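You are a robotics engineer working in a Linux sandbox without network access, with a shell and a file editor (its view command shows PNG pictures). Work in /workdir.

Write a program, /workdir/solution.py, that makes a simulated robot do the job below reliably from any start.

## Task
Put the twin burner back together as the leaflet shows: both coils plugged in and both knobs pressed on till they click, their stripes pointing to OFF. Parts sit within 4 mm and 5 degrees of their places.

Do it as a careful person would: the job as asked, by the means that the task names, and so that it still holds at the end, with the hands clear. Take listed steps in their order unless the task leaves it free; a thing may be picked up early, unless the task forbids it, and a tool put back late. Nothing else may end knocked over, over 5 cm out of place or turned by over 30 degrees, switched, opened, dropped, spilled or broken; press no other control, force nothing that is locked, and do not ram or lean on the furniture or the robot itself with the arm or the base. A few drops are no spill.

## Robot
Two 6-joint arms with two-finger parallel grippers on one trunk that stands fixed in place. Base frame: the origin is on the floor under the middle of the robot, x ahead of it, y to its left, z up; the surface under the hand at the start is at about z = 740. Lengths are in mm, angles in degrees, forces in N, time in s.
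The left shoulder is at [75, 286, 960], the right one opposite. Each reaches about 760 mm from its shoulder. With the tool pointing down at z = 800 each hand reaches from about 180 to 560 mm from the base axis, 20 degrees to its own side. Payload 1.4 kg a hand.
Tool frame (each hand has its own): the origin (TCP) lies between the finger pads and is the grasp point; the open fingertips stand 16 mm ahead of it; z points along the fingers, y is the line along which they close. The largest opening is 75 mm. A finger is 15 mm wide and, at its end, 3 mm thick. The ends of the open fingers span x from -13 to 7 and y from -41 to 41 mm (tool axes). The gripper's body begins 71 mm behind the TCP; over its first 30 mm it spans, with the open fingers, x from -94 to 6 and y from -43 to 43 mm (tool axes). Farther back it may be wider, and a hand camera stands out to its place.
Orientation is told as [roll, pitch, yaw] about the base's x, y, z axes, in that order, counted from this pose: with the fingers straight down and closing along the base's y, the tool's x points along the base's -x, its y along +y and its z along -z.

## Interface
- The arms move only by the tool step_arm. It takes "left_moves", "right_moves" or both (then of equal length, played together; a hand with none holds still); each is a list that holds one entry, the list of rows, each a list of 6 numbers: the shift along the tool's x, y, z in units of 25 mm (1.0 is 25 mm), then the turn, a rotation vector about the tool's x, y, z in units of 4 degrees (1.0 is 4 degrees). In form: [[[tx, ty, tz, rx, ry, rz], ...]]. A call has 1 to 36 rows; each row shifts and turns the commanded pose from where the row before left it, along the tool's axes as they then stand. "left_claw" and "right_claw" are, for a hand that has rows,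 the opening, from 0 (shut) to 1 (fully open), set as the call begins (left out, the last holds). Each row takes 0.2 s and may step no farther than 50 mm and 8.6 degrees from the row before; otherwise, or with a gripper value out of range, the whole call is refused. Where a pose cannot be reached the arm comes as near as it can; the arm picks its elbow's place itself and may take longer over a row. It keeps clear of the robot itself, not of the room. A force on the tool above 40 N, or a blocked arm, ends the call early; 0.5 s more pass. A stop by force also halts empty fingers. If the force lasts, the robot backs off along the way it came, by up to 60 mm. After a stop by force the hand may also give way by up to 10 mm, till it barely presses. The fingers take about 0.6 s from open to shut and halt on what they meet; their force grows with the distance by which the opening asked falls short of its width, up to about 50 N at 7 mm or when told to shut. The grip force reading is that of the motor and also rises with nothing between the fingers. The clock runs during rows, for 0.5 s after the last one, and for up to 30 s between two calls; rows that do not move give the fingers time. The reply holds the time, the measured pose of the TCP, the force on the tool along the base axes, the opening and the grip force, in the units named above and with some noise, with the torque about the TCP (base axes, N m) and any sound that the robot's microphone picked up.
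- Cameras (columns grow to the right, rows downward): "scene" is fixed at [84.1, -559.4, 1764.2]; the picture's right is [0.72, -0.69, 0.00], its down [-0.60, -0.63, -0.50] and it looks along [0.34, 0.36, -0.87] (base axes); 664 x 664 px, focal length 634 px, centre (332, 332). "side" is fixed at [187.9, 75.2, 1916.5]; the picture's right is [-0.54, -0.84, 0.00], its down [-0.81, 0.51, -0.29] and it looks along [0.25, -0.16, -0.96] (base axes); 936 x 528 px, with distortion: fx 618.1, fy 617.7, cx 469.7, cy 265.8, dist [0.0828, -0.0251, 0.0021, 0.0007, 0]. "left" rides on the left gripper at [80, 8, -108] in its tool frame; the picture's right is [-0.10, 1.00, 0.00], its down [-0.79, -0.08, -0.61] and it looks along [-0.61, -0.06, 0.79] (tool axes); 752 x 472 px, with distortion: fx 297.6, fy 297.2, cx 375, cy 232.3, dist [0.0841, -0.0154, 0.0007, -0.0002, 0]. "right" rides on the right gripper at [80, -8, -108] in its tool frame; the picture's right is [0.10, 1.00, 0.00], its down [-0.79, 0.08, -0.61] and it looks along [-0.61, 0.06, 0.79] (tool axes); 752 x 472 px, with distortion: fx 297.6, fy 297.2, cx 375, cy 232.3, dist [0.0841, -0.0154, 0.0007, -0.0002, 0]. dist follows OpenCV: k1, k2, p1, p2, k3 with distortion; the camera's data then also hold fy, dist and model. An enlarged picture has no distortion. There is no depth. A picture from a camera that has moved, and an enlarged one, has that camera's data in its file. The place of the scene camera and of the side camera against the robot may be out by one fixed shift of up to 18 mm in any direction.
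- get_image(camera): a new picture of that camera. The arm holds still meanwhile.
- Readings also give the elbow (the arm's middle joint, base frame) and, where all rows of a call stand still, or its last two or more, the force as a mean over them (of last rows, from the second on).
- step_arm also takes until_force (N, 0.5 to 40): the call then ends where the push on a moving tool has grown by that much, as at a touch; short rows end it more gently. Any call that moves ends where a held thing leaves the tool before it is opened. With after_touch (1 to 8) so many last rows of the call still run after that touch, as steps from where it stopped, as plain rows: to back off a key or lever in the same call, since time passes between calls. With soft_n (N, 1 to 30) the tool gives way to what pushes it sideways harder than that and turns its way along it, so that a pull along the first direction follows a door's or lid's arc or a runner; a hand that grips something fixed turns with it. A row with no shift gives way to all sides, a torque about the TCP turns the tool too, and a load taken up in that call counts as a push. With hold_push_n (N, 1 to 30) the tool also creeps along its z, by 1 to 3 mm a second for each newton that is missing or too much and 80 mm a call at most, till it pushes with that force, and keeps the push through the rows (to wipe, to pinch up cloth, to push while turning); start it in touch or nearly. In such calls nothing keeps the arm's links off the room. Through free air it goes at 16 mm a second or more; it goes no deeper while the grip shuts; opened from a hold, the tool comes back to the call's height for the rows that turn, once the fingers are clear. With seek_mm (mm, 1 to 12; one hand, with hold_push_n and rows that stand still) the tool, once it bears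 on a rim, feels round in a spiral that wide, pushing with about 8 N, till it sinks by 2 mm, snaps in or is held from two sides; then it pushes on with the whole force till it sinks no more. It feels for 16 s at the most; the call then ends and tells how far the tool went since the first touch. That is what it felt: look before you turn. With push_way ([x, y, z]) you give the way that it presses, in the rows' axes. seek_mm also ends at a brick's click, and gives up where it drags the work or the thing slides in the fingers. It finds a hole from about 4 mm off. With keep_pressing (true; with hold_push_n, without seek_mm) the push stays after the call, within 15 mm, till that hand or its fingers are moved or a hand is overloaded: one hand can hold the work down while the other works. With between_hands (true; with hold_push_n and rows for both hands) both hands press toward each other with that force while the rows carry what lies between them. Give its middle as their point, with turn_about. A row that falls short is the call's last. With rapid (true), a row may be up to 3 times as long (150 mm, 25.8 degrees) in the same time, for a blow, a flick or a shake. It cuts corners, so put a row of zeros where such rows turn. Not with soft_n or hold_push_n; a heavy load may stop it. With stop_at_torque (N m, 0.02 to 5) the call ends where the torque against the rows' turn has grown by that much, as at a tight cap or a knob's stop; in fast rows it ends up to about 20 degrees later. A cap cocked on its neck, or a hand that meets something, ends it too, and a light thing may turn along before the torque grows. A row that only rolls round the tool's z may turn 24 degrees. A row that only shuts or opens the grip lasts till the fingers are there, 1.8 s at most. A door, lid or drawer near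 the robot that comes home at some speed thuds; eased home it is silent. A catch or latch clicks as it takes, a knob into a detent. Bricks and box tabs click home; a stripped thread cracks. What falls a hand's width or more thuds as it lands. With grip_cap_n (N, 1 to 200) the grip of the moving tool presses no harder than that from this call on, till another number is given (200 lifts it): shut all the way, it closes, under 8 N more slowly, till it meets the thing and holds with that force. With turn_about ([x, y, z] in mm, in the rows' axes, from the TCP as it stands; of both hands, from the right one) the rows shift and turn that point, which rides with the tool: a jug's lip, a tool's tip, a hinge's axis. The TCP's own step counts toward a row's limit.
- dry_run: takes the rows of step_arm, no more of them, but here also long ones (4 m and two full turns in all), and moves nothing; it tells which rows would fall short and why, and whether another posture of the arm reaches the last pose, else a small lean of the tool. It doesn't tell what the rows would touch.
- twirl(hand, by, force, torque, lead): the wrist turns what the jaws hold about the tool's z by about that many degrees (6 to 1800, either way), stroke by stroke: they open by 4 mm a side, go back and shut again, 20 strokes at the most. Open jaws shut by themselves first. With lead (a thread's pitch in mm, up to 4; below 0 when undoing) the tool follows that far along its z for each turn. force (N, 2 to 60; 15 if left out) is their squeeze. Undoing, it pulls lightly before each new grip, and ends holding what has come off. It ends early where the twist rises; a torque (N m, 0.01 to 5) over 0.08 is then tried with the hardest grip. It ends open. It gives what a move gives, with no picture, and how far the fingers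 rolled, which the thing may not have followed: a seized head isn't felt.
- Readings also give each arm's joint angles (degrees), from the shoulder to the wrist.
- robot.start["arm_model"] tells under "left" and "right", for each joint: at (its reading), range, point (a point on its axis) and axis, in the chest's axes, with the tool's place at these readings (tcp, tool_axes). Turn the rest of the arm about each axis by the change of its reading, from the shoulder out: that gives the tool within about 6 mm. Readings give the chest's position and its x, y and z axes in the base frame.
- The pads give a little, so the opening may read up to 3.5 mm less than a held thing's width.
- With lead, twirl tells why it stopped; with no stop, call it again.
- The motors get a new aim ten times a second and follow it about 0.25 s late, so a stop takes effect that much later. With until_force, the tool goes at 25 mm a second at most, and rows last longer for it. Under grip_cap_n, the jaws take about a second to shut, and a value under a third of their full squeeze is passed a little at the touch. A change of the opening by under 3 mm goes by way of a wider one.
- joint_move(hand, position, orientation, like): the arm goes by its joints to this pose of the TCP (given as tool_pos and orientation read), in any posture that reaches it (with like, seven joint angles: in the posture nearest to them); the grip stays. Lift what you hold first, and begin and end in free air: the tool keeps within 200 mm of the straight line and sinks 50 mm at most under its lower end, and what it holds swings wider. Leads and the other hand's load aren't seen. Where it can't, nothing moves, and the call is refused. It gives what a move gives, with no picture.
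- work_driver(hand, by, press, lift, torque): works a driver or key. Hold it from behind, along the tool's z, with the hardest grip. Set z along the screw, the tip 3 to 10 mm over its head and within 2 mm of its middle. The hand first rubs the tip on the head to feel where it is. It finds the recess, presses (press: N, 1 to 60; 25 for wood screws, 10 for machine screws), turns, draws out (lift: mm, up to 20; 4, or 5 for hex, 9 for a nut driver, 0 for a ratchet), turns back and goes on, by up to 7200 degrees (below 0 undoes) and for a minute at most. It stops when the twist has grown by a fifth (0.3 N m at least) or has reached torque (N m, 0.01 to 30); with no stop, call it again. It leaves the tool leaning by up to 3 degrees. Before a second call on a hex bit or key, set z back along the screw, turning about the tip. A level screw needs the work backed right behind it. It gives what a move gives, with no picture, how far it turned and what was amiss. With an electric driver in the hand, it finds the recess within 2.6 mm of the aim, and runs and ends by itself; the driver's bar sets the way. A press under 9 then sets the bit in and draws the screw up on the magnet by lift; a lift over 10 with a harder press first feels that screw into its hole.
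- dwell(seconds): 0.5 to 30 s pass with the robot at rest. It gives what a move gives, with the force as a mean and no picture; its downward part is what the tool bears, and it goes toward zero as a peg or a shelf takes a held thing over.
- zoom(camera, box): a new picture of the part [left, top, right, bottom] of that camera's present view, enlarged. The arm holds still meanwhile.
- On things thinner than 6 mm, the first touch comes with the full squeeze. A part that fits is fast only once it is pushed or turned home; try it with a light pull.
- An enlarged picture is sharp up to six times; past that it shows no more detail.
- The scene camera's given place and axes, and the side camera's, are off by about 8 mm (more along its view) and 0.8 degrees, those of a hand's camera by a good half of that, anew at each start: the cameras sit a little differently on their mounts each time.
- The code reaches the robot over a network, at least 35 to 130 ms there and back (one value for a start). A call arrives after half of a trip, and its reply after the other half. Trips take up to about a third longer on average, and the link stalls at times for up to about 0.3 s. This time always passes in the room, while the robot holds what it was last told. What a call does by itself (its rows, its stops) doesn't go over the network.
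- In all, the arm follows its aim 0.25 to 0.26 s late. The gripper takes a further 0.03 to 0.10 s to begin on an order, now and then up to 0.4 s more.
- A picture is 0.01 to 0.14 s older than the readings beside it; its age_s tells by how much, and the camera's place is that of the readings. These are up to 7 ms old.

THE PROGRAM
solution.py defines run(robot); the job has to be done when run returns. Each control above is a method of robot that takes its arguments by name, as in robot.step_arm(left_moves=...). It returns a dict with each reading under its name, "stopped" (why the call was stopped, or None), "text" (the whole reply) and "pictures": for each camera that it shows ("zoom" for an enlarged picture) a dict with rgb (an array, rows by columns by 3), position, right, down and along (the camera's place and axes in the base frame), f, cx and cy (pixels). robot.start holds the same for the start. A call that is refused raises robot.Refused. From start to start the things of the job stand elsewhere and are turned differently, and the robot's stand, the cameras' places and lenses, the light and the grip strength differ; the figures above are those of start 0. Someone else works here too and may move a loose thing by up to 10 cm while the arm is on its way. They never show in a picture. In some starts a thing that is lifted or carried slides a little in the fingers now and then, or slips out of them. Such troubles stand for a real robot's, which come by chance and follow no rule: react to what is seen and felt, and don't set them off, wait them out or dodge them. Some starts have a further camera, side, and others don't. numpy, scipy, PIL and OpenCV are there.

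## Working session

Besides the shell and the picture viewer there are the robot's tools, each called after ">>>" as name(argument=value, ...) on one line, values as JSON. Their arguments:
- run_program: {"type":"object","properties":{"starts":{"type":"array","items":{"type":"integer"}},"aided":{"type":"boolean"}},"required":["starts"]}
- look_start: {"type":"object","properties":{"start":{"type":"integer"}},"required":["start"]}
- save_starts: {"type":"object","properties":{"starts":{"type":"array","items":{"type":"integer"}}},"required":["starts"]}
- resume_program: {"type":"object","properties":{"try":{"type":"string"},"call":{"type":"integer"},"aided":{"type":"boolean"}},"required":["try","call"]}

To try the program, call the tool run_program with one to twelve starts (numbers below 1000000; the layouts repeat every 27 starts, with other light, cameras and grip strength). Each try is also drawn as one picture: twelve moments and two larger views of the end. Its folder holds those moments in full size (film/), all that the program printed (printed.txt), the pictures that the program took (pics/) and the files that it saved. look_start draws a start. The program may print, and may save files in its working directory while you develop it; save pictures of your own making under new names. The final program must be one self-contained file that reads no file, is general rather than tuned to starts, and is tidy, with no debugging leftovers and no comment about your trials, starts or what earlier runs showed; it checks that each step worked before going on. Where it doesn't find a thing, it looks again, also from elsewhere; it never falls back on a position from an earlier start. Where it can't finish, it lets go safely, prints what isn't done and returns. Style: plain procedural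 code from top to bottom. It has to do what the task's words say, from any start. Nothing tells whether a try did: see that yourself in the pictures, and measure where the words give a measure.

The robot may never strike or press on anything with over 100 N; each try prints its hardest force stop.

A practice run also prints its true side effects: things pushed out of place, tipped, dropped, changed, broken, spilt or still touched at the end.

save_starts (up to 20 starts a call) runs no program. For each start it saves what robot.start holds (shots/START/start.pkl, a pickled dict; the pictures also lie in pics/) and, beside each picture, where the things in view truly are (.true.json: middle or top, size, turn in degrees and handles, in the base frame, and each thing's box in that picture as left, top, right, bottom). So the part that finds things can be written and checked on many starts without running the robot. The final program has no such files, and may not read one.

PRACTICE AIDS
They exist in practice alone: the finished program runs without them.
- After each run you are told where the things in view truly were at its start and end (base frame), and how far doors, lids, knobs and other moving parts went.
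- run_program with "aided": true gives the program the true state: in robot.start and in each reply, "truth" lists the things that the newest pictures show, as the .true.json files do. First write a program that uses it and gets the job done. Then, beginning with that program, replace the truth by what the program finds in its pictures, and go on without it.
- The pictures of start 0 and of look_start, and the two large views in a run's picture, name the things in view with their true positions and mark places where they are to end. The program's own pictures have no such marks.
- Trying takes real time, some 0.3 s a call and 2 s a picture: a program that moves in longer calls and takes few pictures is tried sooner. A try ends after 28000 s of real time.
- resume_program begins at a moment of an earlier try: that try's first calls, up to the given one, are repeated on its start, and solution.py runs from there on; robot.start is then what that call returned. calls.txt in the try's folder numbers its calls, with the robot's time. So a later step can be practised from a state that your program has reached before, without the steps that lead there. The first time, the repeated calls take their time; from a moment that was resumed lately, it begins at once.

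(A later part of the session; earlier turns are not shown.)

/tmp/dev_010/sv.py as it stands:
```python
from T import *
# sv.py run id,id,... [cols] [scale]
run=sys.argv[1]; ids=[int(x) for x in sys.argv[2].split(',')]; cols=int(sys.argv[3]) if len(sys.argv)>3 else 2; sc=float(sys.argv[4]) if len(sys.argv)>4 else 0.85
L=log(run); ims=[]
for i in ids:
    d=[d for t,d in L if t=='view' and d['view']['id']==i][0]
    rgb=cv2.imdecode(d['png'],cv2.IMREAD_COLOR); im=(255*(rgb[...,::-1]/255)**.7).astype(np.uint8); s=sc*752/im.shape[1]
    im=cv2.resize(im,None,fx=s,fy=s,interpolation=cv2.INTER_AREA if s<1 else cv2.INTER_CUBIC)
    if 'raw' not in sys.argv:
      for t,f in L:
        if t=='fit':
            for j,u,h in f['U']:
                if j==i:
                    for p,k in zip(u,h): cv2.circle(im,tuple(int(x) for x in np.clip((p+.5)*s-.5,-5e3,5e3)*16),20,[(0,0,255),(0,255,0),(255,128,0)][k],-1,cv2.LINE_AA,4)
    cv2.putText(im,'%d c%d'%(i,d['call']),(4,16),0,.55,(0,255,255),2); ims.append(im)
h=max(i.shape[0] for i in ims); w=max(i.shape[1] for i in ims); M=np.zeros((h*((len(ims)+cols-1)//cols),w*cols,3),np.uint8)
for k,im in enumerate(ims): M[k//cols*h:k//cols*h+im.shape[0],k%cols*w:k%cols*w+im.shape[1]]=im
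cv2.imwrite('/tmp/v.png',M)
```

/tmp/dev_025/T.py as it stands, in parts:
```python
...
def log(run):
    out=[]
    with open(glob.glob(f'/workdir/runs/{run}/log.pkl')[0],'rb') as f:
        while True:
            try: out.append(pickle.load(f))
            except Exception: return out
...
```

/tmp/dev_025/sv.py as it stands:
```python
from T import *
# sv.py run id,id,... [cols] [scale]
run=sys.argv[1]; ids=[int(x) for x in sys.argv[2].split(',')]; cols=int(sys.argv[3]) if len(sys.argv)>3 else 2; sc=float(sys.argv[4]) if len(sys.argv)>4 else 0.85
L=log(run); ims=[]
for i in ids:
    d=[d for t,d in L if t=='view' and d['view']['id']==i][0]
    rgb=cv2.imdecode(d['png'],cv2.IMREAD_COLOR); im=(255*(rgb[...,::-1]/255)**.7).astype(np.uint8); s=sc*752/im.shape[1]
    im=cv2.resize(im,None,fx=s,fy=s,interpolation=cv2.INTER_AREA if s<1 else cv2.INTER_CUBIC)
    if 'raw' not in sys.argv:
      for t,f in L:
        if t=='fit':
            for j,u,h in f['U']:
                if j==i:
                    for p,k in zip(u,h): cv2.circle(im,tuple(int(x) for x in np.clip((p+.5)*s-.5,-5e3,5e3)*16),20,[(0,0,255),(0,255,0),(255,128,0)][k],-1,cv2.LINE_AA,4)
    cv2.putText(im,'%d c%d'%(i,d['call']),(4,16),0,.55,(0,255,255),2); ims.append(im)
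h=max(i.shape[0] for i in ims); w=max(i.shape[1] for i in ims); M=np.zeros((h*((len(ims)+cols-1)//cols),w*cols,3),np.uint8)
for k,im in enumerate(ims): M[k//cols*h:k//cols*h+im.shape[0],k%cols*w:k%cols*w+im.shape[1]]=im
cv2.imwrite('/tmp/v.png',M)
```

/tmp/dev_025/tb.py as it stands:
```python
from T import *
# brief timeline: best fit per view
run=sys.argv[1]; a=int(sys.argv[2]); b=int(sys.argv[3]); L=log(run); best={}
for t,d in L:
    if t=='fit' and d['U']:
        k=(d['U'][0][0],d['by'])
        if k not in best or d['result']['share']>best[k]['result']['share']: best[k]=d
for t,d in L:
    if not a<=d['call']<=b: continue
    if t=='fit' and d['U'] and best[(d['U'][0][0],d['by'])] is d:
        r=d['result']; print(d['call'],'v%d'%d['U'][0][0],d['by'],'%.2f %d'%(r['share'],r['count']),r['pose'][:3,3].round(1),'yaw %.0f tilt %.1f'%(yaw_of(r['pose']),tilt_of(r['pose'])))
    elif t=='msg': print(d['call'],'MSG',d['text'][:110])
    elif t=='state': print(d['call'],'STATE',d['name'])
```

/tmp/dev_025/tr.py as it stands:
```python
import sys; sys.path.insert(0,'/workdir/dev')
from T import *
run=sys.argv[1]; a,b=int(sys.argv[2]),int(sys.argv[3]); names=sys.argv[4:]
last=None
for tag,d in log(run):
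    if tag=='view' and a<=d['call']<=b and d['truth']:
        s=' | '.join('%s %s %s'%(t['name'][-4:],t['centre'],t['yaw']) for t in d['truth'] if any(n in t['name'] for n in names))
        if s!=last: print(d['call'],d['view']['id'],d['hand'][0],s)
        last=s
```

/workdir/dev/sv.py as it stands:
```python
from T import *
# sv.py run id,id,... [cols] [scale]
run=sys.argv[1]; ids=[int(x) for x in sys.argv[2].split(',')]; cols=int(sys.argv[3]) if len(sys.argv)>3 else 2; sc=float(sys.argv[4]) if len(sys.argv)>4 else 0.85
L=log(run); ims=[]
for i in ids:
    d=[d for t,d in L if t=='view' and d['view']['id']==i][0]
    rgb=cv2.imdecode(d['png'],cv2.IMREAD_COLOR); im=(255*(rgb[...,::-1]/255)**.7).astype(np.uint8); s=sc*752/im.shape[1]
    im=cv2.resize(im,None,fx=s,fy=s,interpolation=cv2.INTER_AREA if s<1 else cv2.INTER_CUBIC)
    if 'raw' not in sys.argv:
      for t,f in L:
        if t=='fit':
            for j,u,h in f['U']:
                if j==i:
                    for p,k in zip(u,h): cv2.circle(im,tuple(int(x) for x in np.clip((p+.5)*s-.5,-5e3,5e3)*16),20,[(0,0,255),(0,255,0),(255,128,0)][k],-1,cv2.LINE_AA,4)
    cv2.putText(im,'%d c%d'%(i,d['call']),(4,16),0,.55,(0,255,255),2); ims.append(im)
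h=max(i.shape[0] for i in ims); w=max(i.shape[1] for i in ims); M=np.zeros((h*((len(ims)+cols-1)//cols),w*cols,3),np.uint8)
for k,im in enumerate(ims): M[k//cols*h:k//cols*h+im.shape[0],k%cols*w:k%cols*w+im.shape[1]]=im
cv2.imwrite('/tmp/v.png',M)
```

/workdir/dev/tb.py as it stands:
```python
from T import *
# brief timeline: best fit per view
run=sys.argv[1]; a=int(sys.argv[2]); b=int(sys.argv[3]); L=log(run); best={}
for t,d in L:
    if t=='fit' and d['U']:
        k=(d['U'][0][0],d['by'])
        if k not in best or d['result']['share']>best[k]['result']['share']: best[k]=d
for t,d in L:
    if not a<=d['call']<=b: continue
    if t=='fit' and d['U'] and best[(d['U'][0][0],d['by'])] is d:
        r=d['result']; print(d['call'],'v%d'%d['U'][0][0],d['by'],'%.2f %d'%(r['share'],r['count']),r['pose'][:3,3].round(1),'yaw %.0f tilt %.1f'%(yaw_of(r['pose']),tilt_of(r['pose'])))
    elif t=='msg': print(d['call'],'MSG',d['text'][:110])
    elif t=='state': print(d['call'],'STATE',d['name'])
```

>>> run_program(starts=[67501,11081,35116,55378,2701,5403,8105,10809,13513,16217], aided=true)

```text
start 67501: the program ran to its end; ended at 633 s after 413 calls; force stops 0; side effects: none; picture: runs/026_start67501/film.png
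truly, at the start (base frame, mm): twin burner base middle [364.0, -96.0, 775.0], turned -92.0 degrees; drip bowl middle [337.0, 263.0, 759.0], turned -12.0 degrees; trim ring middle [567.0, 333.0, 752.0], turned 78.0 degrees; drip bowl middle [319.0, -479.0, 759.0], turned 59.0 degrees; trim ring middle [651.0, -504.0, 751.0], turned 8.0 degrees; heating coil middle [646.0, 37.0, 755.0], turned -90.0 degrees; heat knob middle [490.0, -431.0, 759.0], turned -58.0 degrees; heating coil middle [646.0, -217.0, 755.0], turned -90.0 degrees; heat knob middle [728.0, -72.0, 759.0], turned 110.0 degrees; green cutting board middle [478.0, -454.0, 744.0], turned -95.0 degrees; red cutting board middle [470.0, 273.0, 744.0], turned -88.0 degrees; yellow cutting board middle [650.0, -90.0, 744.0], turned -90.0 degrees
truly, at the end (base frame, mm): twin burner base middle [364.0, -96.0, 775.0], turned -92.0 degrees; drip bowl middle [367.0, 4.0, 789.0], turned -16.0 degrees; trim ring middle [368.0, 5.0, 802.0], turned 65.0 degrees; drip bowl middle [361.0, -196.0, 789.0], turned 102.0 degrees; trim ring middle [361.0, -196.0, 802.0], turned 15.0 degrees; heating coil middle [376.0, -196.0, 814.0], turned -92.0 degrees; heat knob middle [276.0, -62.0, 810.0], turned -92.0 degrees; heating coil middle [382.0, 4.0, 814.0], turned -92.0 degrees; heat knob middle [274.0, -124.0, 810.0], turned -92.0 degrees; green cutting board middle [478.0, -454.0, 744.0], turned -95.0 degrees; red cutting board middle [470.0, 273.0, 744.0], turned -88.0 degrees; grater crank middle [556.0, -695.0, 752.0], turned 162.0 degrees
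coil the coil is not where it was seen 154
The burner is together.

start 11081: the program ran to its end; ended at 667 s after 448 calls; force stops 0; side effects: none; picture: runs/026_start11081/film.png
truly, at the start (base frame, mm): twin burner base middle [307.0, 60.0, 775.0], turned -90.0 degrees; drip bowl middle [211.0, 469.0, 759.0], turned 88.0 degrees; trim ring middle [494.0, 430.0, 752.0], turned -70.0 degrees; drip bowl middle [231.0, -376.0, 759.0], turned -126.0 degrees; trim ring middle [456.0, -291.0, 752.0], turned -89.0 degrees; heating coil middle [546.0, 187.0, 755.0], turned -90.0 degrees; heat knob middle [604.0, -223.0, 751.0], turned 11.0 degrees; heating coil middle [546.0, -67.0, 755.0], turned -90.0 degrees; heat knob middle [595.0, 60.0, 759.0], turned -55.0 degrees; green cutting board middle [363.0, -293.0, 744.0], turned -89.0 degrees; red cutting board middle [375.0, 399.0, 744.0], turned -91.0 degrees; yellow cutting board middle [550.0, 60.0, 744.0], turned -90.0 degrees
truly, at the end (base frame, mm): twin burner base middle [307.0, 60.0, 775.0], turned -90.0 degrees; drip bowl middle [307.0, 161.0, 789.0], turned 26.0 degrees; trim ring middle [308.0, 161.0, 802.0], turned -101.0 degrees; drip bowl middle [306.0, -41.0, 789.0], turned -83.0 degrees; trim ring middle [305.0, -41.0, 802.0], turned -72.0 degrees; heating coil middle [322.0, 160.0, 814.0], turned -90.0 degrees; heat knob middle [218.0, 29.0, 810.0], turned -91.0 degrees; heating coil middle [322.0, -40.0, 814.0], turned -90.0 degrees; heat knob middle [218.0, 91.0, 810.0], turned -91.0 degrees; red cutting board middle [379.0, 402.0, 744.0], turned -92.0 degrees; green cutting board middle [363.0, -292.0, 744.0], turned -89.0 degrees; grater crank middle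 [456.0, -545.0, 752.0], turned 162.0 degrees; grater housing middle [570.0, -560.0, 816.0], turned -90.0 degrees
bowl a move was cut short: stopped in row 5 (left hand): the held thing left the tool; the comm 43
knob the burner is not where it was seen 386
The burner is together.

start 35116: the program ran to its end; ended at 528 s after 364 calls; force stops 0; side effects: none; picture: runs/026_start35116/film.png
truly, at the start (base frame, mm): twin burner base middle [357.0, 60.0, 775.0], turned -90.0 degrees; drip bowl middle [312.0, 356.0, 759.0], turned 1.0 degrees; trim ring middle [583.0, 431.0, 752.0], turned 103.0 degrees; drip bowl middle [266.0, -276.0, 759.0], turned 81.0 degrees; trim ring middle [516.0, -374.0, 752.0], turned -161.0 degrees; heating coil middle [596.0, 187.0, 755.0], turned -90.0 degrees; heat knob middle [668.0, 46.0, 759.0], turned 151.0 degrees; heating coil middle [596.0, -67.0, 755.0], turned -90.0 degrees; heat knob middle [404.0, -202.0, 759.0], turned -179.0 degrees; green cutting board middle [402.0, -293.0, 744.0], turned -89.0 degrees; red cutting board middle [430.0, 385.0, 744.0], turned -90.0 degrees; grater crank middle [506.0, -545.0, 752.0], turned 162.0 degrees; yellow cutting board middle [600.0, 60.0, 744.0], turned -90.0 degrees; grater housing middle [620.0, -560.0, 816.0], turned -90.0 degrees
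truly, at the end (base frame, mm): twin burner base middle [357.0, 60.0, 775.0], turned -90.0 degrees; drip bowl middle [355.0, 160.0, 789.0], turned -27.0 degrees; trim ring middle [356.0, 160.0, 802.0], turned 133.0 degrees; drip bowl middle [356.0, -41.0, 789.0], turned 81.0 degrees; trim ring middle [357.0, -41.0, 802.0], turned -145.0 degrees; heating coil middle [372.0, 160.0, 814.0], turned -90.0 degrees; heat knob middle [268.0, 91.0, 810.0], turned -89.0 degrees; heating coil middle [372.0, -40.0, 814.0], turned -90.0 degrees; heat knob middle [268.0, 29.0, 810.0], turned -91.0 degrees; red cutting board middle [430.0, 385.0, 744.0], turned -90.0 degrees; green cutting board middle [402.0, -293.0, 744.0], turned -89.0 degrees; grater crank middle [506.0, -545.0, 752.0], turned 162.0 degrees; grater housing middle [620.0, -560.0, 816.0], turned -90.0 degrees
The burner is together.

start 55378: the program ran to its end; ended at 599 s after 399 calls; force stops 0; side effects: none; picture: runs/026_start55378/film.png
truly, at the start (base frame, mm): twin burner base middle [364.0, -96.0, 775.0], turned -92.0 degrees; drip bowl middle [337.0, 263.0, 759.0], turned -13.0 degrees; trim ring middle [567.0, 333.0, 752.0], turned 78.0 degrees; drip bowl middle [319.0, -479.0, 759.0], turned 59.0 degrees; trim ring middle [650.0, -504.0, 751.0], turned 8.0 degrees; heating coil middle [646.0, 37.0, 755.0], turned -90.0 degrees; heat knob middle [490.0, -432.0, 759.0], turned -58.0 degrees; heating coil middle [646.0, -217.0, 755.0], turned -90.0 degrees; heat knob middle [728.0, -72.0, 759.0], turned 110.0 degrees; red cutting board middle [470.0, 273.0, 744.0], turned -88.0 degrees; green cutting board middle [478.0, -454.0, 744.0], turned -95.0 degrees
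truly, at the end (base frame, mm): twin burner base middle [364.0, -96.0, 775.0], turned -92.0 degrees; drip bowl middle [367.0, 4.0, 789.0], turned -17.0 degrees; trim ring middle [367.0, 4.0, 802.0], turned 66.0 degrees; drip bowl middle [360.0, -197.0, 789.0], turned 101.0 degrees; trim ring middle [361.0, -197.0, 802.0], turned 20.0 degrees; heating coil middle [382.0, 3.0, 814.0], turned -92.0 degrees; heat knob middle [276.0, -62.0, 810.0], turned -91.0 degrees; heating coil middle [376.0, -196.0, 814.0], turned -92.0 degrees; heat knob middle [274.0, -124.0, 810.0], turned -93.0 degrees; green cutting board middle [478.0, -454.0, 744.0], turned -95.0 degrees; red cutting board middle [470.0, 273.0, 744.0], turned -88.0 degrees; grater crank middle [556.0, -695.0, 752.0], turned 162.0 degrees
The burner is together.

start 2701: the program ran to its end; ended at 608 s after 401 calls; force stops 0; side effects: none; picture: runs/026_start2701/film.png
truly, at the start (base frame, mm): twin burner base middle [364.0, -96.0, 775.0], turned -92.0 degrees; drip bowl middle [337.0, 263.0, 759.0], turned -13.0 degrees; trim ring middle [567.0, 333.0, 752.0], turned 78.0 degrees; drip bowl middle [319.0, -479.0, 759.0], turned 59.0 degrees; trim ring middle [650.0, -504.0, 751.0], turned 8.0 degrees; heating coil middle [646.0, 37.0, 755.0], turned -90.0 degrees; heat knob middle [490.0, -432.0, 759.0], turned -58.0 degrees; heating coil middle [646.0, -217.0, 755.0], turned -90.0 degrees; heat knob middle [728.0, -72.0, 759.0], turned 110.0 degrees; green cutting board middle [478.0, -454.0, 744.0], turned -95.0 degrees; red cutting board middle [470.0, 273.0, 744.0], turned -88.0 degrees
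truly, at the end (base frame, mm): twin burner base middle [364.0, -96.0, 775.0], turned -92.0 degrees; drip bowl middle [367.0, 3.0, 789.0], turned -16.0 degrees; trim ring middle [367.0, 4.0, 802.0], turned 69.0 degrees; drip bowl middle [360.0, -197.0, 789.0], turned 101.0 degrees; trim ring middle [361.0, -196.0, 802.0], turned 18.0 degrees; heating coil middle [382.0, 3.0, 814.0], turned -92.0 degrees; heat knob middle [276.0, -62.0, 810.0], turned -91.0 degrees; heating coil middle [376.0, -196.0, 814.0], turned -92.0 degrees; heat knob middle [274.0, -124.0, 810.0], turned -93.0 degrees; green cutting board middle [478.0, -454.0, 744.0], turned -95.0 degrees; red cutting board middle [470.0, 273.0, 744.0], turned -88.0 degrees
coil a move was cut short: stopped in row 1 (left hand): the held thing left the tool; the comm 159
coil the coil is not where it was seen 169
The burner is together.

start 5403: the program ran to its end; ended at 529 s after 369 calls; force stops 0; side effects: none; picture: runs/026_start5403/film.png
truly, at the start (base frame, mm): twin burner base middle [357.0, 60.0, 775.0], turned -90.0 degrees; drip bowl middle [281.0, 498.0, 759.0], turned 118.0 degrees; trim ring middle [595.0, 414.0, 752.0], turned 73.0 degrees; drip bowl middle [256.0, -358.0, 759.0], turned -87.0 degrees; trim ring middle [520.0, -270.0, 752.0], turned 6.0 degrees; heating coil middle [596.0, 187.0, 755.0], turned -90.0 degrees; heat knob middle [545.0, 74.0, 759.0], turned 0.0 degrees; heating coil middle [596.0, -67.0, 755.0], turned -90.0 degrees; heat knob middle [598.0, 45.0, 759.0], turned 132.0 degrees; red cutting board middle [434.0, 422.0, 744.0], turned -96.0 degrees; green cutting board middle [408.0, -281.0, 744.0], turned -92.0 degrees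; yellow cutting board middle [600.0, 60.0, 744.0], turned -90.0 degrees
truly, at the end (base frame, mm): twin burner base middle [357.0, 60.0, 775.0], turned -90.0 degrees; drip bowl middle [357.0, 161.0, 789.0], turned 62.0 degrees; trim ring middle [358.0, 161.0, 802.0], turned 104.0 degrees; drip bowl middle [356.0, -39.0, 789.0], turned -53.0 degrees; trim ring middle [355.0, -40.0, 802.0], turned 21.0 degrees; heating coil middle [372.0, 160.0, 814.0], turned -90.0 degrees; heat knob middle [268.0, 91.0, 810.0], turned -89.0 degrees; heating coil middle [372.0, -40.0, 814.0], turned -90.0 degrees; heat knob middle [268.0, 29.0, 810.0], turned -91.0 degrees; red cutting board middle [434.0, 422.0, 744.0], turned -96.0 degrees; green cutting board middle [408.0, -281.0, 744.0], turned -92.0 degrees; grater crank middle [506.0, -545.0, 752.0], turned 162.0 degrees; grater housing middle [620.0, -560.0, 816.0], turned -90.0 degrees
The burner is together.

start 8105: the program ran to its end; ended at 574 s after 401 calls; force stops 0; side effects: none; picture: runs/026_start8105/film.png
truly, at the start (base frame, mm): twin burner base middle [357.0, 60.0, 775.0], turned -90.0 degrees; drip bowl middle [282.0, 432.0, 759.0], turned 51.0 degrees; trim ring middle [602.0, 383.0, 752.0], turned -180.0 degrees; drip bowl middle [293.0, -271.0, 759.0], turned -122.0 degrees; trim ring middle [556.0, -360.0, 751.0], turned 142.0 degrees; heating coil middle [596.0, 187.0, 755.0], turned -90.0 degrees; heat knob middle [560.0, 69.0, 759.0], turned 66.0 degrees; heating coil middle [596.0, -67.0, 755.0], turned -90.0 degrees; heat knob middle [667.0, 74.0, 759.0], turned 13.0 degrees; green cutting board middle [428.0, -275.0, 744.0], turned -92.0 degrees; red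 cutting board middle [423.0, 387.0, 744.0], turned -90.0 degrees; yellow cutting board middle [600.0, 60.0, 744.0], turned -90.0 degrees
truly, at the end (base frame, mm): twin burner base middle [357.0, 60.0, 775.0], turned -90.0 degrees; drip bowl middle [356.0, 161.0, 789.0], turned 6.0 degrees; trim ring middle [356.0, 160.0, 802.0], turned 88.0 degrees; drip bowl middle [355.0, -40.0, 789.0], turned -111.0 degrees; trim ring middle [356.0, -40.0, 802.0], turned 143.0 degrees; heating coil middle [372.0, 160.0, 814.0], turned -90.0 degrees; heat knob middle [268.0, 91.0, 810.0], turned -90.0 degrees; heating coil middle [372.0, -40.0, 814.0], turned -90.0 degrees; heat knob middle [268.0, 29.0, 810.0], turned -91.0 degrees; red cutting board middle [424.0, 387.0, 744.0], turned -90.0 degrees; green cutting board middle [428.0, -275.0, 744.0], turned -92.0 degrees; grater crank middle [506.0, -545.0, 752.0], turned 162.0 degrees; grater housing middle [620.0, -560.0, 816.0], turned -90.0 degrees
The burner is together.

start 10809: the program ran to its end; ended at 597 s after 398 calls; force stops 1, the hardest at 40 N; side effects: none; picture: runs/026_start10809/film.png
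truly, at the start (base frame, mm): twin burner base middle [357.0, 10.0, 775.0], turned -90.0 degrees; drip bowl middle [300.0, 347.0, 759.0], turned -66.0 degrees; trim ring middle [543.0, 369.0, 752.0], turned -56.0 degrees; drip bowl middle [302.0, -396.0, 759.0], turned 68.0 degrees; trim ring middle [519.0, -429.0, 752.0], turned -175.0 degrees; heating coil middle [596.0, 137.0, 755.0], turned -90.0 degrees; heat knob middle [603.0, 22.0, 759.0], turned -153.0 degrees; heating coil middle [596.0, -117.0, 755.0], turned -90.0 degrees; heat knob middle [688.0, 7.0, 759.0], turned -93.0 degrees; green cutting board middle [413.0, -351.0, 744.0], turned -97.0 degrees; yellow cutting board middle [600.0, 10.0, 744.0], turned -90.0 degrees; red cutting board middle [427.0, 356.0, 744.0], turned -90.0 degrees
truly, at the end (base frame, mm): twin burner base middle [357.0, 10.0, 775.0], turned -90.0 degrees; drip bowl middle [356.0, 111.0, 789.0], turned -97.0 degrees; trim ring middle [356.0, 111.0, 802.0], turned -45.0 degrees; drip bowl middle [357.0, -91.0, 789.0], turned 111.0 degrees; trim ring middle [357.0, -91.0, 802.0], turned -164.0 degrees; heating coil middle [372.0, 110.0, 814.0], turned -90.0 degrees; heat knob middle [268.0, 41.0, 810.0], turned -89.0 degrees; heating coil middle [372.0, -90.0, 814.0], turned -90.0 degrees; heat knob middle [268.0, -21.0, 810.0], turned -91.0 degrees; green cutting board middle [413.0, -352.0, 744.0], turned -97.0 degrees; red cutting board middle [427.0, 356.0, 744.0], turned -91.0 degrees; grater crank middle [506.0, -595.0, 752.0], turned 162.0 degrees; grater housing middle [620.0, -610.0, 816.0], turned -90.0 degrees
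knob a move was cut short: stopped in row 5 (right hand): the force on the tool passed its limi 318
The burner is together.

start 13513: the program ran to its end; ended at 602 s after 397 calls; force stops 0; side effects: none; picture: runs/026_start13513/film.png
truly, at the start (base frame, mm): twin burner base middle [357.0, -40.0, 775.0], turned -90.0 degrees; drip bowl middle [308.0, 402.0, 759.0], turned 172.0 degrees; trim ring middle [578.0, 382.0, 751.0], turned -68.0 degrees; drip bowl middle [309.0, -444.0, 759.0], turned -74.0 degrees; trim ring middle [587.0, -466.0, 751.0], turned 85.0 degrees; heating coil middle [596.0, 87.0, 755.0], turned -90.0 degrees; heat knob middle [519.0, -40.0, 759.0], turned -28.0 degrees; heating coil middle [596.0, -167.0, 755.0], turned -90.0 degrees; heat knob middle [594.0, -66.0, 759.0], turned 4.0 degrees; red cutting board middle [435.0, 311.0, 744.0], turned -90.0 degrees; green cutting board middle [433.0, -402.0, 744.0], turned -95.0 degrees; yellow cutting board middle [600.0, -40.0, 744.0], turned -90.0 degrees
truly, at the end (base frame, mm): twin burner base middle [357.0, -40.0, 775.0], turned -90.0 degrees; drip bowl middle [356.0, 61.0, 789.0], turned 128.0 degrees; trim ring middle [357.0, 60.0, 802.0], turned -143.0 degrees; drip bowl middle [356.0, -139.0, 789.0], turned -28.0 degrees; trim ring middle [356.0, -139.0, 802.0], turned -171.0 degrees; heating coil middle [372.0, 60.0, 814.0], turned -90.0 degrees; heat knob middle [268.0, -9.0, 810.0], turned -89.0 degrees; heating coil middle [372.0, -140.0, 814.0], turned -90.0 degrees; heat knob middle [268.0, -71.0, 810.0], turned -91.0 degrees; green cutting board middle [433.0, -403.0, 744.0], turned -95.0 degrees; red cutting board middle [438.0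, 314.0, 744.0], turned -90.0 degrees; grater crank middle [506.0, -645.0, 752.0], turned 162.0 degrees
knob the knob is not where it was seen 240
The burner is together.

start 16217: the program ran to its end; ended at 556 s after 381 calls; force stops 0; side effects: none; picture: runs/026_start16217/film.png
truly, at the start (base frame, mm): twin burner base middle [357.0, -40.0, 775.0], turned -90.0 degrees; drip bowl middle [285.0, 379.0, 759.0], turned 3.0 degrees; trim ring middle [522.0, 395.0, 752.0], turned 36.0 degrees; drip bowl middle [288.0, -361.0, 759.0], turned 117.0 degrees; trim ring middle [597.0, -365.0, 752.0], turned -80.0 degrees; heating coil middle [596.0, 87.0, 755.0], turned -90.0 degrees; heat knob middle [542.0, -51.0, 759.0], turned 96.0 degrees; heating coil middle [596.0, -167.0, 755.0], turned -90.0 degrees; heat knob middle [659.0, -63.0, 759.0], turned 79.0 degrees; red cutting board middle [427.0, 300.0, 744.0], turned -88.0 degrees; green cutting board middle [431.0, -370.0, 744.0], turned -89.0 degrees; yellow cutting board middle [600.0, -40.0, 744.0], turned -90.0 degrees
truly, at the end (base frame, mm): twin burner base middle [357.0, -40.0, 775.0], turned -90.0 degrees; drip bowl middle [357.0, 61.0, 789.0], turned -25.0 degrees; trim ring middle [357.0, 62.0, 802.0], turned 24.0 degrees; drip bowl middle [357.0, -140.0, 789.0], turned 148.0 degrees; trim ring middle [357.0, -141.0, 802.0], turned -124.0 degrees; heating coil middle [372.0, 60.0, 814.0], turned -90.0 degrees; heat knob middle [268.0, -71.0, 810.0], turned -89.0 degrees; heating coil middle [372.0, -140.0, 814.0], turned -90.0 degrees; heat knob middle [268.0, -9.0, 810.0], turned -91.0 degrees; green cutting board middle [431.0, -370.0, 744.0], turned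 -89.0 degrees; red cutting board middle [427.0, 300.0, 744.0], turned -88.0 degrees; grater crank middle [506.0, -645.0, 752.0], turned 162.0 degrees; grater housing middle [620.0, -660.0, 816.0], turned -90.0 degrees
The burner is together.
```

```bash
cd /workdir/dev; ./py tl.py 026_start10809 300 335 F | grep -v "fit measure" | cut -c1-200; ./py tb.py 026_start10809 300 340 | cut -c1-150; ./py tr.py 026_start10809 300 340 knob
```

```text
300     {} w 10.6 F [-4.73, 5.14, 1.26]  []
300 MSG push [-0.7 -0.8  3.6  0.1  0.1 -0. ] trail [ 0.3  1.1 -1.1 -1.1  1.  -0.2] [-4.7  5.1  1.3]
301     {} w 10.6 F [-0.43, -0.69, 4.38]  []
301 MSG push [0.3 0.7 2.5 0.1 0.2 0.2] trail [-0.2  1.3  1.2 -1.9  0.4 -0.7] [-0.4 -0.7  4.4]
302     {} w 10.6 F [1.15, 0.39, 7.19]  ['heard: snap']
302 MSG pushed knob [-1.3 -0.7  1.7 -0.   0.2 -0. ] True 5
303     {} w 10.6 F [1.19, -0.64, -0.25]  []
304     {'left_claw': 0.3546666666666667} w 27.0 F [1.47, -0.96, -0.5]  []
305     {} w 27.0 F [0.3, 0.5, -4.7]  []
305 448 play glide l [271.4  27.8 867.4] err [-0.2 -0.1  0.9  0.1  0.  -0.1]
306     {'left_claw': 0.0} w 0.1 F [-7.0, 8.82, -1.6]  []
306 451 play swing l [286.1   4.3 890.6] err [ 0.4 -1.3 -1.1  0.1  0.1  0.1]
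307   view 105 l f298
307     fit track_base 0.82 99 [360.4  -8.1 797.9] yaw -3.3 tilt 0.4 d [-1.7 -0.1 -1.   0.   0.1 -0.3]
308   view 106 l f1120
308     fit find_laid 0.69 59 [273.7  28.3 799.2] yaw -2.6 tilt 0.5 d [-0.1  0.   0.8 -0.1  0.2  0.7]
308 MSG inspect knob 1 0.7 [-0.1  0.   0.8 -0.1  0.2  0.7]
308 STATE n7 [360.44  -8.14 797.9 ] -3.3239495894623636
309     {} w 0.1 F [6.7, 1.5, 2.6]  []
309 456 play swing l [291.7 401.  957.8] err [ 1.7  1.  -2.2  0.6  0.1  0.2]
310     {'right_claw': 0.0} w 0.0 F [-14.44, -9.0, -5.17]  []
310 460 play swing r [502.7 -62.  940.5] err [-4.8  2.3 -4.6 -0.4  0.3  0.3]
311   view 107 r f298
312   view 108 r f1500
313     {'right_claw': 0.0} w 0.0 F [11.94, -3.57, 0.66]  []
313 466 play swing r [ 395.8 -426.9  919.8] err [ 0.9 -1.7 -0.2  0.3  0.9  0. ]
314   view 109 r f298
314 MSG spot skirt 0 [ 392.  -432.1  748. ] [ 392.  -432.1  748. ]
315     {'right_claw': 0.6933333333333334} w 51.5 F [-17.2, -9.8, 0.7]  []
315 470 play swing r [664.6 -35.5 845.8] err [-4.   1.7 -7.7 -0.3  1.   0.3]
316     {'right_claw': 0.6933333333333334} w 51.5 F [-4.95, -2.25, 2.34]  []
316 472 play glide r [666.4 -38.5 790.2] err [ -6.3  -3.  -17.3  -0.8   1.6   0. ]
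317   view 110 r f1425
318     {} w 51.5 F [-19.34, -9.12, 7.0] stopped in row 5 (right hand): the force on the tool passed its limit  []
318 474 play glide r [680.  -31.9 764.7] err [ -3.5   0.8 -10.6  -0.3   0.8   0.5]
318 MSG FAIL knob a move was cut short: stopped in row 5 (right hand): the force on the tool passed its limit at 40 N (the readings are from after the stop); the commanded pose is now the measured one
319     {} w 0.1 F [0.17, -0.21, 0.01]  []
320     {} w 51.5 F [16.96, 8.13, -3.55]  []
321     {'right_claw': 0.8733333333333333} w 65.3 F [12.09, 6.15, -3.16]  []
322     {} w 65.3 F [18.5, 9.6, -4.1]  []
322 480 play glide r [670.  -34.5 813.1] err [-1.2  1.1 13.   0.2 -0.4  0.1]
323     {} w 65.3 F [-2.4, -1.4, -4.9]  []
323 481 play glide r [669.9 -35.3 872.1] err [ 2.7  0.5 18.6  0.8 -1.8  0. ]
324     {'hand': 'right', 'position': [668.4, 5.7, 887.6], 'orientation': [4.2, -54.4, 21.5], 'like': [26.5, 64.5, 0.0, 41.7, 19.2, 89.9, 2.9]} w 65.3 F [8.2, 4.5, 2.1]  []
325     {'right_claw': 0.0} w 0.0 F [9.59, 4.74, 0.59]  []
325 485 play swing r [504.9 -64.  936.4] err [-2.6  0.3 -8.7 -0.6  1.3  0.2]
326   view 111 r f298
327   view 112 r f1499
328     {'right_claw': 0.0} w 0.0 F [12.57, -4.01, 1.84]  []
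328 491 play swing r [ 386.8 -423.6  920.6] err [-8.2  1.7  0.6  0.9  2.6 -0.1]
329   view 113 r f298
329 MSG spot skirt 6 [ 392.  -432.1  748. ] [ 392.  -432.1  748. ]
330     {'right_claw': 0.6933333333333334} w 51.8 F [-17.8, -8.0, 0.5]  []
330 496 play swing r [666.7 -34.4 855. ] err [-1.6  2.5  1.5  0.2  0.   0.4]
331     {'right_claw': 0.6933333333333334} w 51.8 F [-10.42, -4.7, 2.36]  []
331 497 play glide r [674.2 -35.4 815.2] err [ 1.8 -0.4  4.1  0.2 -0.5 -0. ]
332   view 114 r f1306
333     {} w 51.8 F [-18.09, -8.81, 3.0]  []
333 500 play glide r [682.4 -34.  771.1] err [-1.  -1.  -3.6 -0.2  0.2  0. ]
334   view 115 r f1499
335     {} w 51.8 F [14.32, 7.99, 0.12]  []
335 502 play settle r [690.  -27.7 761.3] err [ 6.3  4.4 -8.3  1.5 -2.3  0.2]
300 MSG push [-0.7 -0.8  3.6  0.1  0.1 -0. ] trail [ 0.3  1.1 -1.1 -1.1  1.  -0.2] [-4.7  5.1  1.3]
301 MSG push [0.3 0.7 2.5 0.1 0.2 0.2] trail [-0.2  1.3  1.2 -1.9  0.4 -0.7] [-0.4 -0.7  4.4]
302 MSG pushed knob [-1.3 -0.7  1.7 -0.   0.2 -0. ] True 5
307 v105 track_base 0.82 99 [360.4  -8.1 797.9] yaw -3 tilt 0.4
308 v106 find_laid 0.69 59 [273.7  28.3 799.2] yaw -3 tilt 0.5
308 MSG inspect knob 1 0.7 [-0.1  0.   0.8 -0.1  0.2  0.7]
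308 STATE n7
312 v108 measure 0.95 91 [693.7 -26.3 747.8] yaw -5 tilt 0.6
314 MSG spot skirt 0 [ 392.  -432.1  748. ] [ 392.  -432.1  748. ]
317 v110 measure 0.77 76 [692.7 -29.  746.6] yaw -6 tilt 0.4
318 MSG FAIL knob a move was cut short: stopped in row 5 (right hand): the force on the tool passed its limit at 40 N 
327 v112 measure 0.95 91 [696.3 -24.8 751.5] yaw -6 tilt 0.4
329 MSG spot skirt 6 [ 392.  -432.1  748. ] [ 392.  -432.1  748. ]
332 v114 measure 0.72 71 [692.5 -29.3 746. ] yaw -7 tilt 0.9
334 v115 measure 0.70 70 [695.7 -27.1 745.8] yaw -7 tilt 1.6
339 v116 measure 0.66 67 [697.  -25.4 745.2] yaw -7 tilt 1.8
339 MSG pick off skirt [-1.8 -3.6  1.4  0.1 -0.2 -0.5] q [26.3 82.9 29.2 14.9 90.8  3.6]
307 105 l knob [268.0, 41.0, 810.0] -89.0 | knob [689.0, 7.0, 759.0] -93.0
```

```bash
cd /workdir/dev; ./py tb.py 026_start11081 365 420 | cut -c1-150; ./py tl.py 026_start11081 383 386 | cut -c1-200
```

```text
370 v128 measure 0.86 78 [ 462.  -284.5  743.7] yaw 3 tilt 1.1
373 v129 measure 0.96 89 [ 464.2 -284.8  743.6] yaw 3 tilt 0.9
375 v130 measure 0.87 80 [ 464.3 -282.7  743.4] yaw 4 tilt 1.0
380 v131 measure 0.83 64 [ 464.2 -281.6  742.8] yaw 4 tilt 1.2
380 MSG pick off knob [ 0.2 -1.3  2.4  0.  -0.1 -0.1] q [ 3.1 51.2 79.4 52.1 91.6 -1.9]
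383 v132 measure 0.84 59 [ 466.4 -282.7  760.6] yaw 3 tilt 1.6
383 MSG hold knob 0.8 2.1 [ 0.1 -1.7  0.9  0.8 -0.4  0.2] w 11.1
386 v133 measure 0.83 86 [224.9  29.4 856.3] yaw -1 tilt 1.0
386 MSG hold knob 0.8 1.1 [-0.1  0.   0.3  0.3  0.1  1. ] w 11.1
386 v133 track_base 0.41 41 [314.7  67.6 797.8] yaw 2 tilt 0.2
386 MSG base not seen 0.4 32
386 MSG FAIL knob the burner is not where it was seen
399 v134 <genexpr> 0.82 162 [313.6  62.4 796.9] yaw 0 tilt 0.2
402 v135 measure 0.88 80 [ 461.  -282.2  743.9] yaw 5 tilt 1.0
405 v136 measure 0.91 85 [ 463.2 -282.6  743.4] yaw 5 tilt 1.0
407 v137 measure 0.88 82 [ 463.1 -282.1  743.5] yaw 5 tilt 0.8
413 v138 measure 0.85 63 [ 463.6 -282.1  743.1] yaw 5 tilt 1.0
413 MSG pick off knob [-2.4 -0.4  1.9 -0.1  0.1 -0. ] q [ 3.3 50.6 80.6 51.6 91.6 -2.9]
416 v139 measure 0.83 57 [ 463.8 -282.   760.3] yaw 4 tilt 1.5
416 MSG hold knob 0.8 1.6 [ 0.4 -0.5  1.3  0.3  0.7  0.3] w 10.7
419 v140 measure 0.85 88 [218.9  29.7 856.8] yaw 2 tilt 1.0
419 MSG hold knob 0.8 1.3 [-0.  -0.1  0.  -0.2 -0.3 -1.3] w 10.7
419 v140 track_base 0.49 42 [313.8  65.1 796.5] yaw 0 tilt 0.1
383   view 132 r f1246
383     fit measure 0.84 59 [ 466.4 -282.7  760.6] yaw 3.4 tilt 1.6 d [ 0.  -1.7 -0.9 -0.8 -0.4 -0.2]
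383 MSG hold knob 0.8 2.1 [ 0.1 -1.7  0.9  0.8 -0.4  0.2] w 11.1
384 576 play glide r [ 466.4 -282.5  861.1] err [ 2.2 -0.2 -2.2  0.  -0.6 -0. ]
385 580 play swing r [223.1  29.5 886.1] err [-2.  -0.4 -1.8 -0.2  0.4  0.4]
386   view 133 r f298
386     fit measure 0.83 86 [224.9  29.4 856.3] yaw -0.7 tilt 1.0 d [ 0.1  0.  -0.3 -0.3  0.1 -1. ]
386 MSG hold knob 0.8 1.1 [-0.1  0.   0.3  0.3  0.1  1. ] w 11.1
386     fit track_base 0.37 32 [316.2  60.4 797.9] yaw 0.3 tilt 0.2 d [ 0.4 -0.7  0.6 -0.   0.   0.2]
386     fit track_base 0.41 41 [314.7  67.6 797.8] yaw 1.9 tilt 0.2 d [ 0.9 -0.4  0.5 -0.  -0.1  0.4]
386 MSG base not seen 0.4 32
386 MSG FAIL knob the burner is not where it was seen
```

```bash
cd /workdir/dev; ./py - <<'E'
from T import *
D=np.degrees
L=log('026_start10809')
for t,d in L:
    if t=='play' and d['hand']=='right' and d['call']<330 and (d['by']=='swing' or np.abs(D(d['learnt'].mean(0))[:3]).max()>0.8):
        print(d['call'],d['by'][:6],'q',D(d['q']).round(0),'q-want',D(d['q']-d['want']).round(1),'aim-q',D(d['aim']-d['q']).round(1), 'learnt',D(d['learnt'].mean(0)).round(1))
E
./py sv.py 026_start11081 133,140 2 1.2
```

```text
2 swing q [-23.   5. 104.  71.  90.  -3.] q-want [-0.2  0.2  0.2  0.1  0.1  0.3] aim-q [-0.2 -1.3  0.8 -1.2 -1.1 -1.1] learnt [ 0.  -0.1  0.  -0.  -0.   0. ]
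16 swing q [42. 24. 72. 79. 91. 17.] q-want [ 0.1 -0.5  1.5 -0.7  0.1 -0.1] aim-q [ 0.3  2.  -2.5  1.8  0.9  0.9] learnt [ 0.  -0.1 -0.6  0.  -0.1  0. ]
18 swing q [51. 38. 66. 76. 87. 46.] q-want [ 0.1 -0.   0.1 -0.  -0.1 -0.3] aim-q [ 0.3  1.6 -1.7 -1.1 -0.9  1. ] learnt [ 0.  -0.1 -0.6  0.  -0.   0. ]
20 swing q [ 35.  28.  81.  68.  94. -90.] q-want [ 0.   0.4 -0.3 -0.3  0.1  0.2] aim-q [-0.4 -2.   0.7 -0.8  0.9 -1. ] learnt [ 0.  -0.1 -0.6  0.1 -0.1  0. ]
22 swing q [ 18.   8. 104.  69.  91. -13.] q-want [-0.1  0.1 -0.4  0.1  0.1 -0.4] aim-q [-0.3 -1.4  0.8  1.  -1.1  1.2] learnt [ 0.  -0.1 -0.6  0.1 -0.1  0. ]
24 swing q [ 45.  -3. 121.  34.  90.   4.] q-want [-0.1  0.  -0.9  0.6 -0.3 -0.1] aim-q [ 0.5 -1.2  1.3 -2.  -0.7  0.9] learnt [ 0.  -0.1 -0.4  0.1 -0.1  0. ]
26 swing q [ 40.  28.  76.  77.  92. -30.] q-want [-0.1  0.4 -0.5  0.1  0.   0.3] aim-q [-0.3  1.1 -1.   1.   0.8 -1. ] learnt [ 0.  -0.1 -0.4  0.1 -0.1  0. ]
28 swing q [-20.   6. 103.  69.  90.  -1.] q-want [ 0.1 -0.1 -0.4  0.5  0.1 -0.2] aim-q [-0.5 -1.1  1.  -1.5 -1.1  1. ] learnt [ 0.  -0.1 -0.4  0.1 -0.1  0. ]
58 swing q [-16.  15.  93.  80.  89.   4.] q-want [ 0.  -0.3  0.5 -0.4  0.  -0. ] aim-q [ 0.4  1.6 -1.8  1.6 -1.   0.8] learnt [ 0.  -0.  -0.3  0.  -0.1  0. ]
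61 swing q [-10.  15. 118.  45.  89.  19.] q-want [-0.2  0.2 -0.5  1.  -0.3 -0.5] aim-q [ 0.6 -1.5  1.3 -2.1 -0.7  1.3] learnt [ 0.1 -0.1 -0.2 -0.3 -0.   0. ]
72 swing q [45. 36. 77. 65. 93. 33.] q-want [ 0.3 -0.2  0.5 -0.6 -0.2 -0.1] aim-q [ 0.1  1.4 -1.9  2.2  1.6  0.9] learnt [ 0.  -0.1 -0.1  0.1  0.1  0. ]
81 swing q [37. 29. 71. 80. 90.  4.] q-want [-0.1 -0.1  0.5 -0.2 -0.  -0.1] aim-q [-0.2 -1.7 -1.6  1.3 -0.9 -0.7] learnt [ 0.1 -0.2 -0.1  0.1  0.1  0.1]
84 swing q [-20.   6. 103.  69.  90.  -0.] q-want [-0.1  0.5 -0.3  0.5  0.4  0. ] aim-q [-0.2 -1.8  1.3 -1.5  0.6 -0.8] learnt [ 0.1 -0.1 -0.1  0.   0.   0. ]
113 swing q [-5. 46. 44. 82. 90.  4.] q-want [ 0.3  0.5 -0.1  0.3 -0.1  0.4] aim-q [ 0.1  1.2 -0.9  0.9 -0.8  0.5] learnt [ 0.1 -0.1 -0.   0.   0.1 -0.1]
116 swing q [-6. 56. 53. 70. 90. -6.] q-want [ 0.1  1.3 -1.5  1.3  0.   0.4] aim-q [-0.4  0.5  2.5 -2.4 -0.8 -1.2] learnt [ 0.  -0.5  0.6 -0.5  0.  -0.1]
128 swing q [44. 40. 82. 55. 90. 32.] q-want [-0.1  0.9 -0.6  0.6  0.  -0.3] aim-q [ 0.5 -2.8  1.3 -0.9  1.1  1. ] learnt [-0.  -0.3 -0.1  0.4 -0.  -0.1]
137 swing q [37. 22. 76. 78. 90.  4.] q-want [-0.  -0.2  0.4 -0.2  0.2  0.1] aim-q [-0.4 -1.4 -1.6  1.4  0.8 -0.8] learnt [-0.  -0.2 -0.2 -0.  -0.1 -0. ]
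140 swing q [-20.   6. 104.  68.  90.  -0.] q-want [ 0.3 -0.4  0.9 -0.2 -0.1  0.3] aim-q [-0.7 -0.9  0.2 -1.  -0.8 -1. ] learnt [-0.  -0.1 -0.1 -0.  -0.  -0.1]
191 swing q [24. 47. 45. 72. 90.  3.] q-want [ 0.4  0.4 -0.4  0.3  0.  -0. ] aim-q [ 0.   1.3 -0.8  1.1  0.9  0.8] learnt [-0.  -0.1 -0.1 -0.1 -0.  -0.1]
195 swing q [20. 59. 45. 55. 97. 22.] q-want [ 0.   0.3 -0.3  0.1  0.2 -0.3] aim-q [-0.4  1.6 -0.8 -1.6  0.8  1. ] learnt [-0.  -0.  -0.  -0.1 -0.1 -0. ]
207 swing q [ 41.  13. 118.  31. 102.  42.] q-want [ 0.1 -0.4 -0.2  0.4  0.2 -0.1] aim-q [ 0.3 -1.8  0.8 -2.4  1.   0.9] learnt [-0.  -0.1  0.1  0.1 -0.1 -0. ]
239 swing q [37. 22. 74. 80. 90.  4.] q-want [-0.3  0.1  0.4 -0.2  0.  -0.2] aim-q [-0.1  1.2 -1.3  1.3 -0.9 -0.6] learnt [ 0.1 -0.2  0.1  0.   0.   0. ]
242 swing q [-20.   7. 102.  69.  90.   0.] q-want [ 0.3  0.7 -0.5  0.6  0.1  0.4] aim-q [-0.6 -2.   1.6 -1.6 -1.  -1.2] learnt [ 0.1 -0.1  0.   0.   0.  -0.1]
310 swing q [31. 54. 33. 72. 90.  4.] q-want [ 0.6 -1.7  4.3 -2.1  0.3  0.2] aim-q [-0.2  3.5 -5.3  3.5  0.5  0.5] learnt [ 0.   0.7 -1.2  1.2 -0.1 -0.2]
313 swing q [-18.  39.  68.  78.  90.   3.] q-want [-0.2  1.4 -2.   1.6  0.  -0.2] aim-q [-0.2 -2.7  2.3  0.2 -1.   0.8] learnt [ 0.  -0.1  0.3  0.1 -0.1 -0.1]
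315 swing q [27. 67. 41. 20. 90.  3.] q-want [ 0.3  0.4  0.3  0.3 -0.1  0. ] aim-q [ 0.2  1.6 -1.3 -1.9  1.  -0.8] learnt [ 0.  -0.1  0.2  0.  -0.1 -0. ]
323 glide q [26. 65. 42. 19. 90.  3.] q-want [-0.1 -2.2  1.2 -1.  -0.1 -0. ] aim-q [-0.  -0.  -2.4  2.7  0.1  0. ] learnt [ 0.   0.6 -0.9  0.6 -0.  -0. ]
325 swing q [31. 57. 29. 75. 90.  3.] q-want [ 0.2  0.9  0.2  0.3 -0.  -0. ] aim-q [ 0.3 -1.7 -0.2  1.6  0.9  0.8] learnt [-0.   0.4 -0.9  0.6 -0.  -0. ]
328 swing q [-18.  38.  69.  79.  90.   4.] q-want [-0.2  0.8 -0.6  2.6  0.1 -0.1] aim-q [-0.3 -1.9  1.  -1.3 -1.   0.9] learnt [-0.   0.1 -0.6 -0.7 -0.  -0. ]
```

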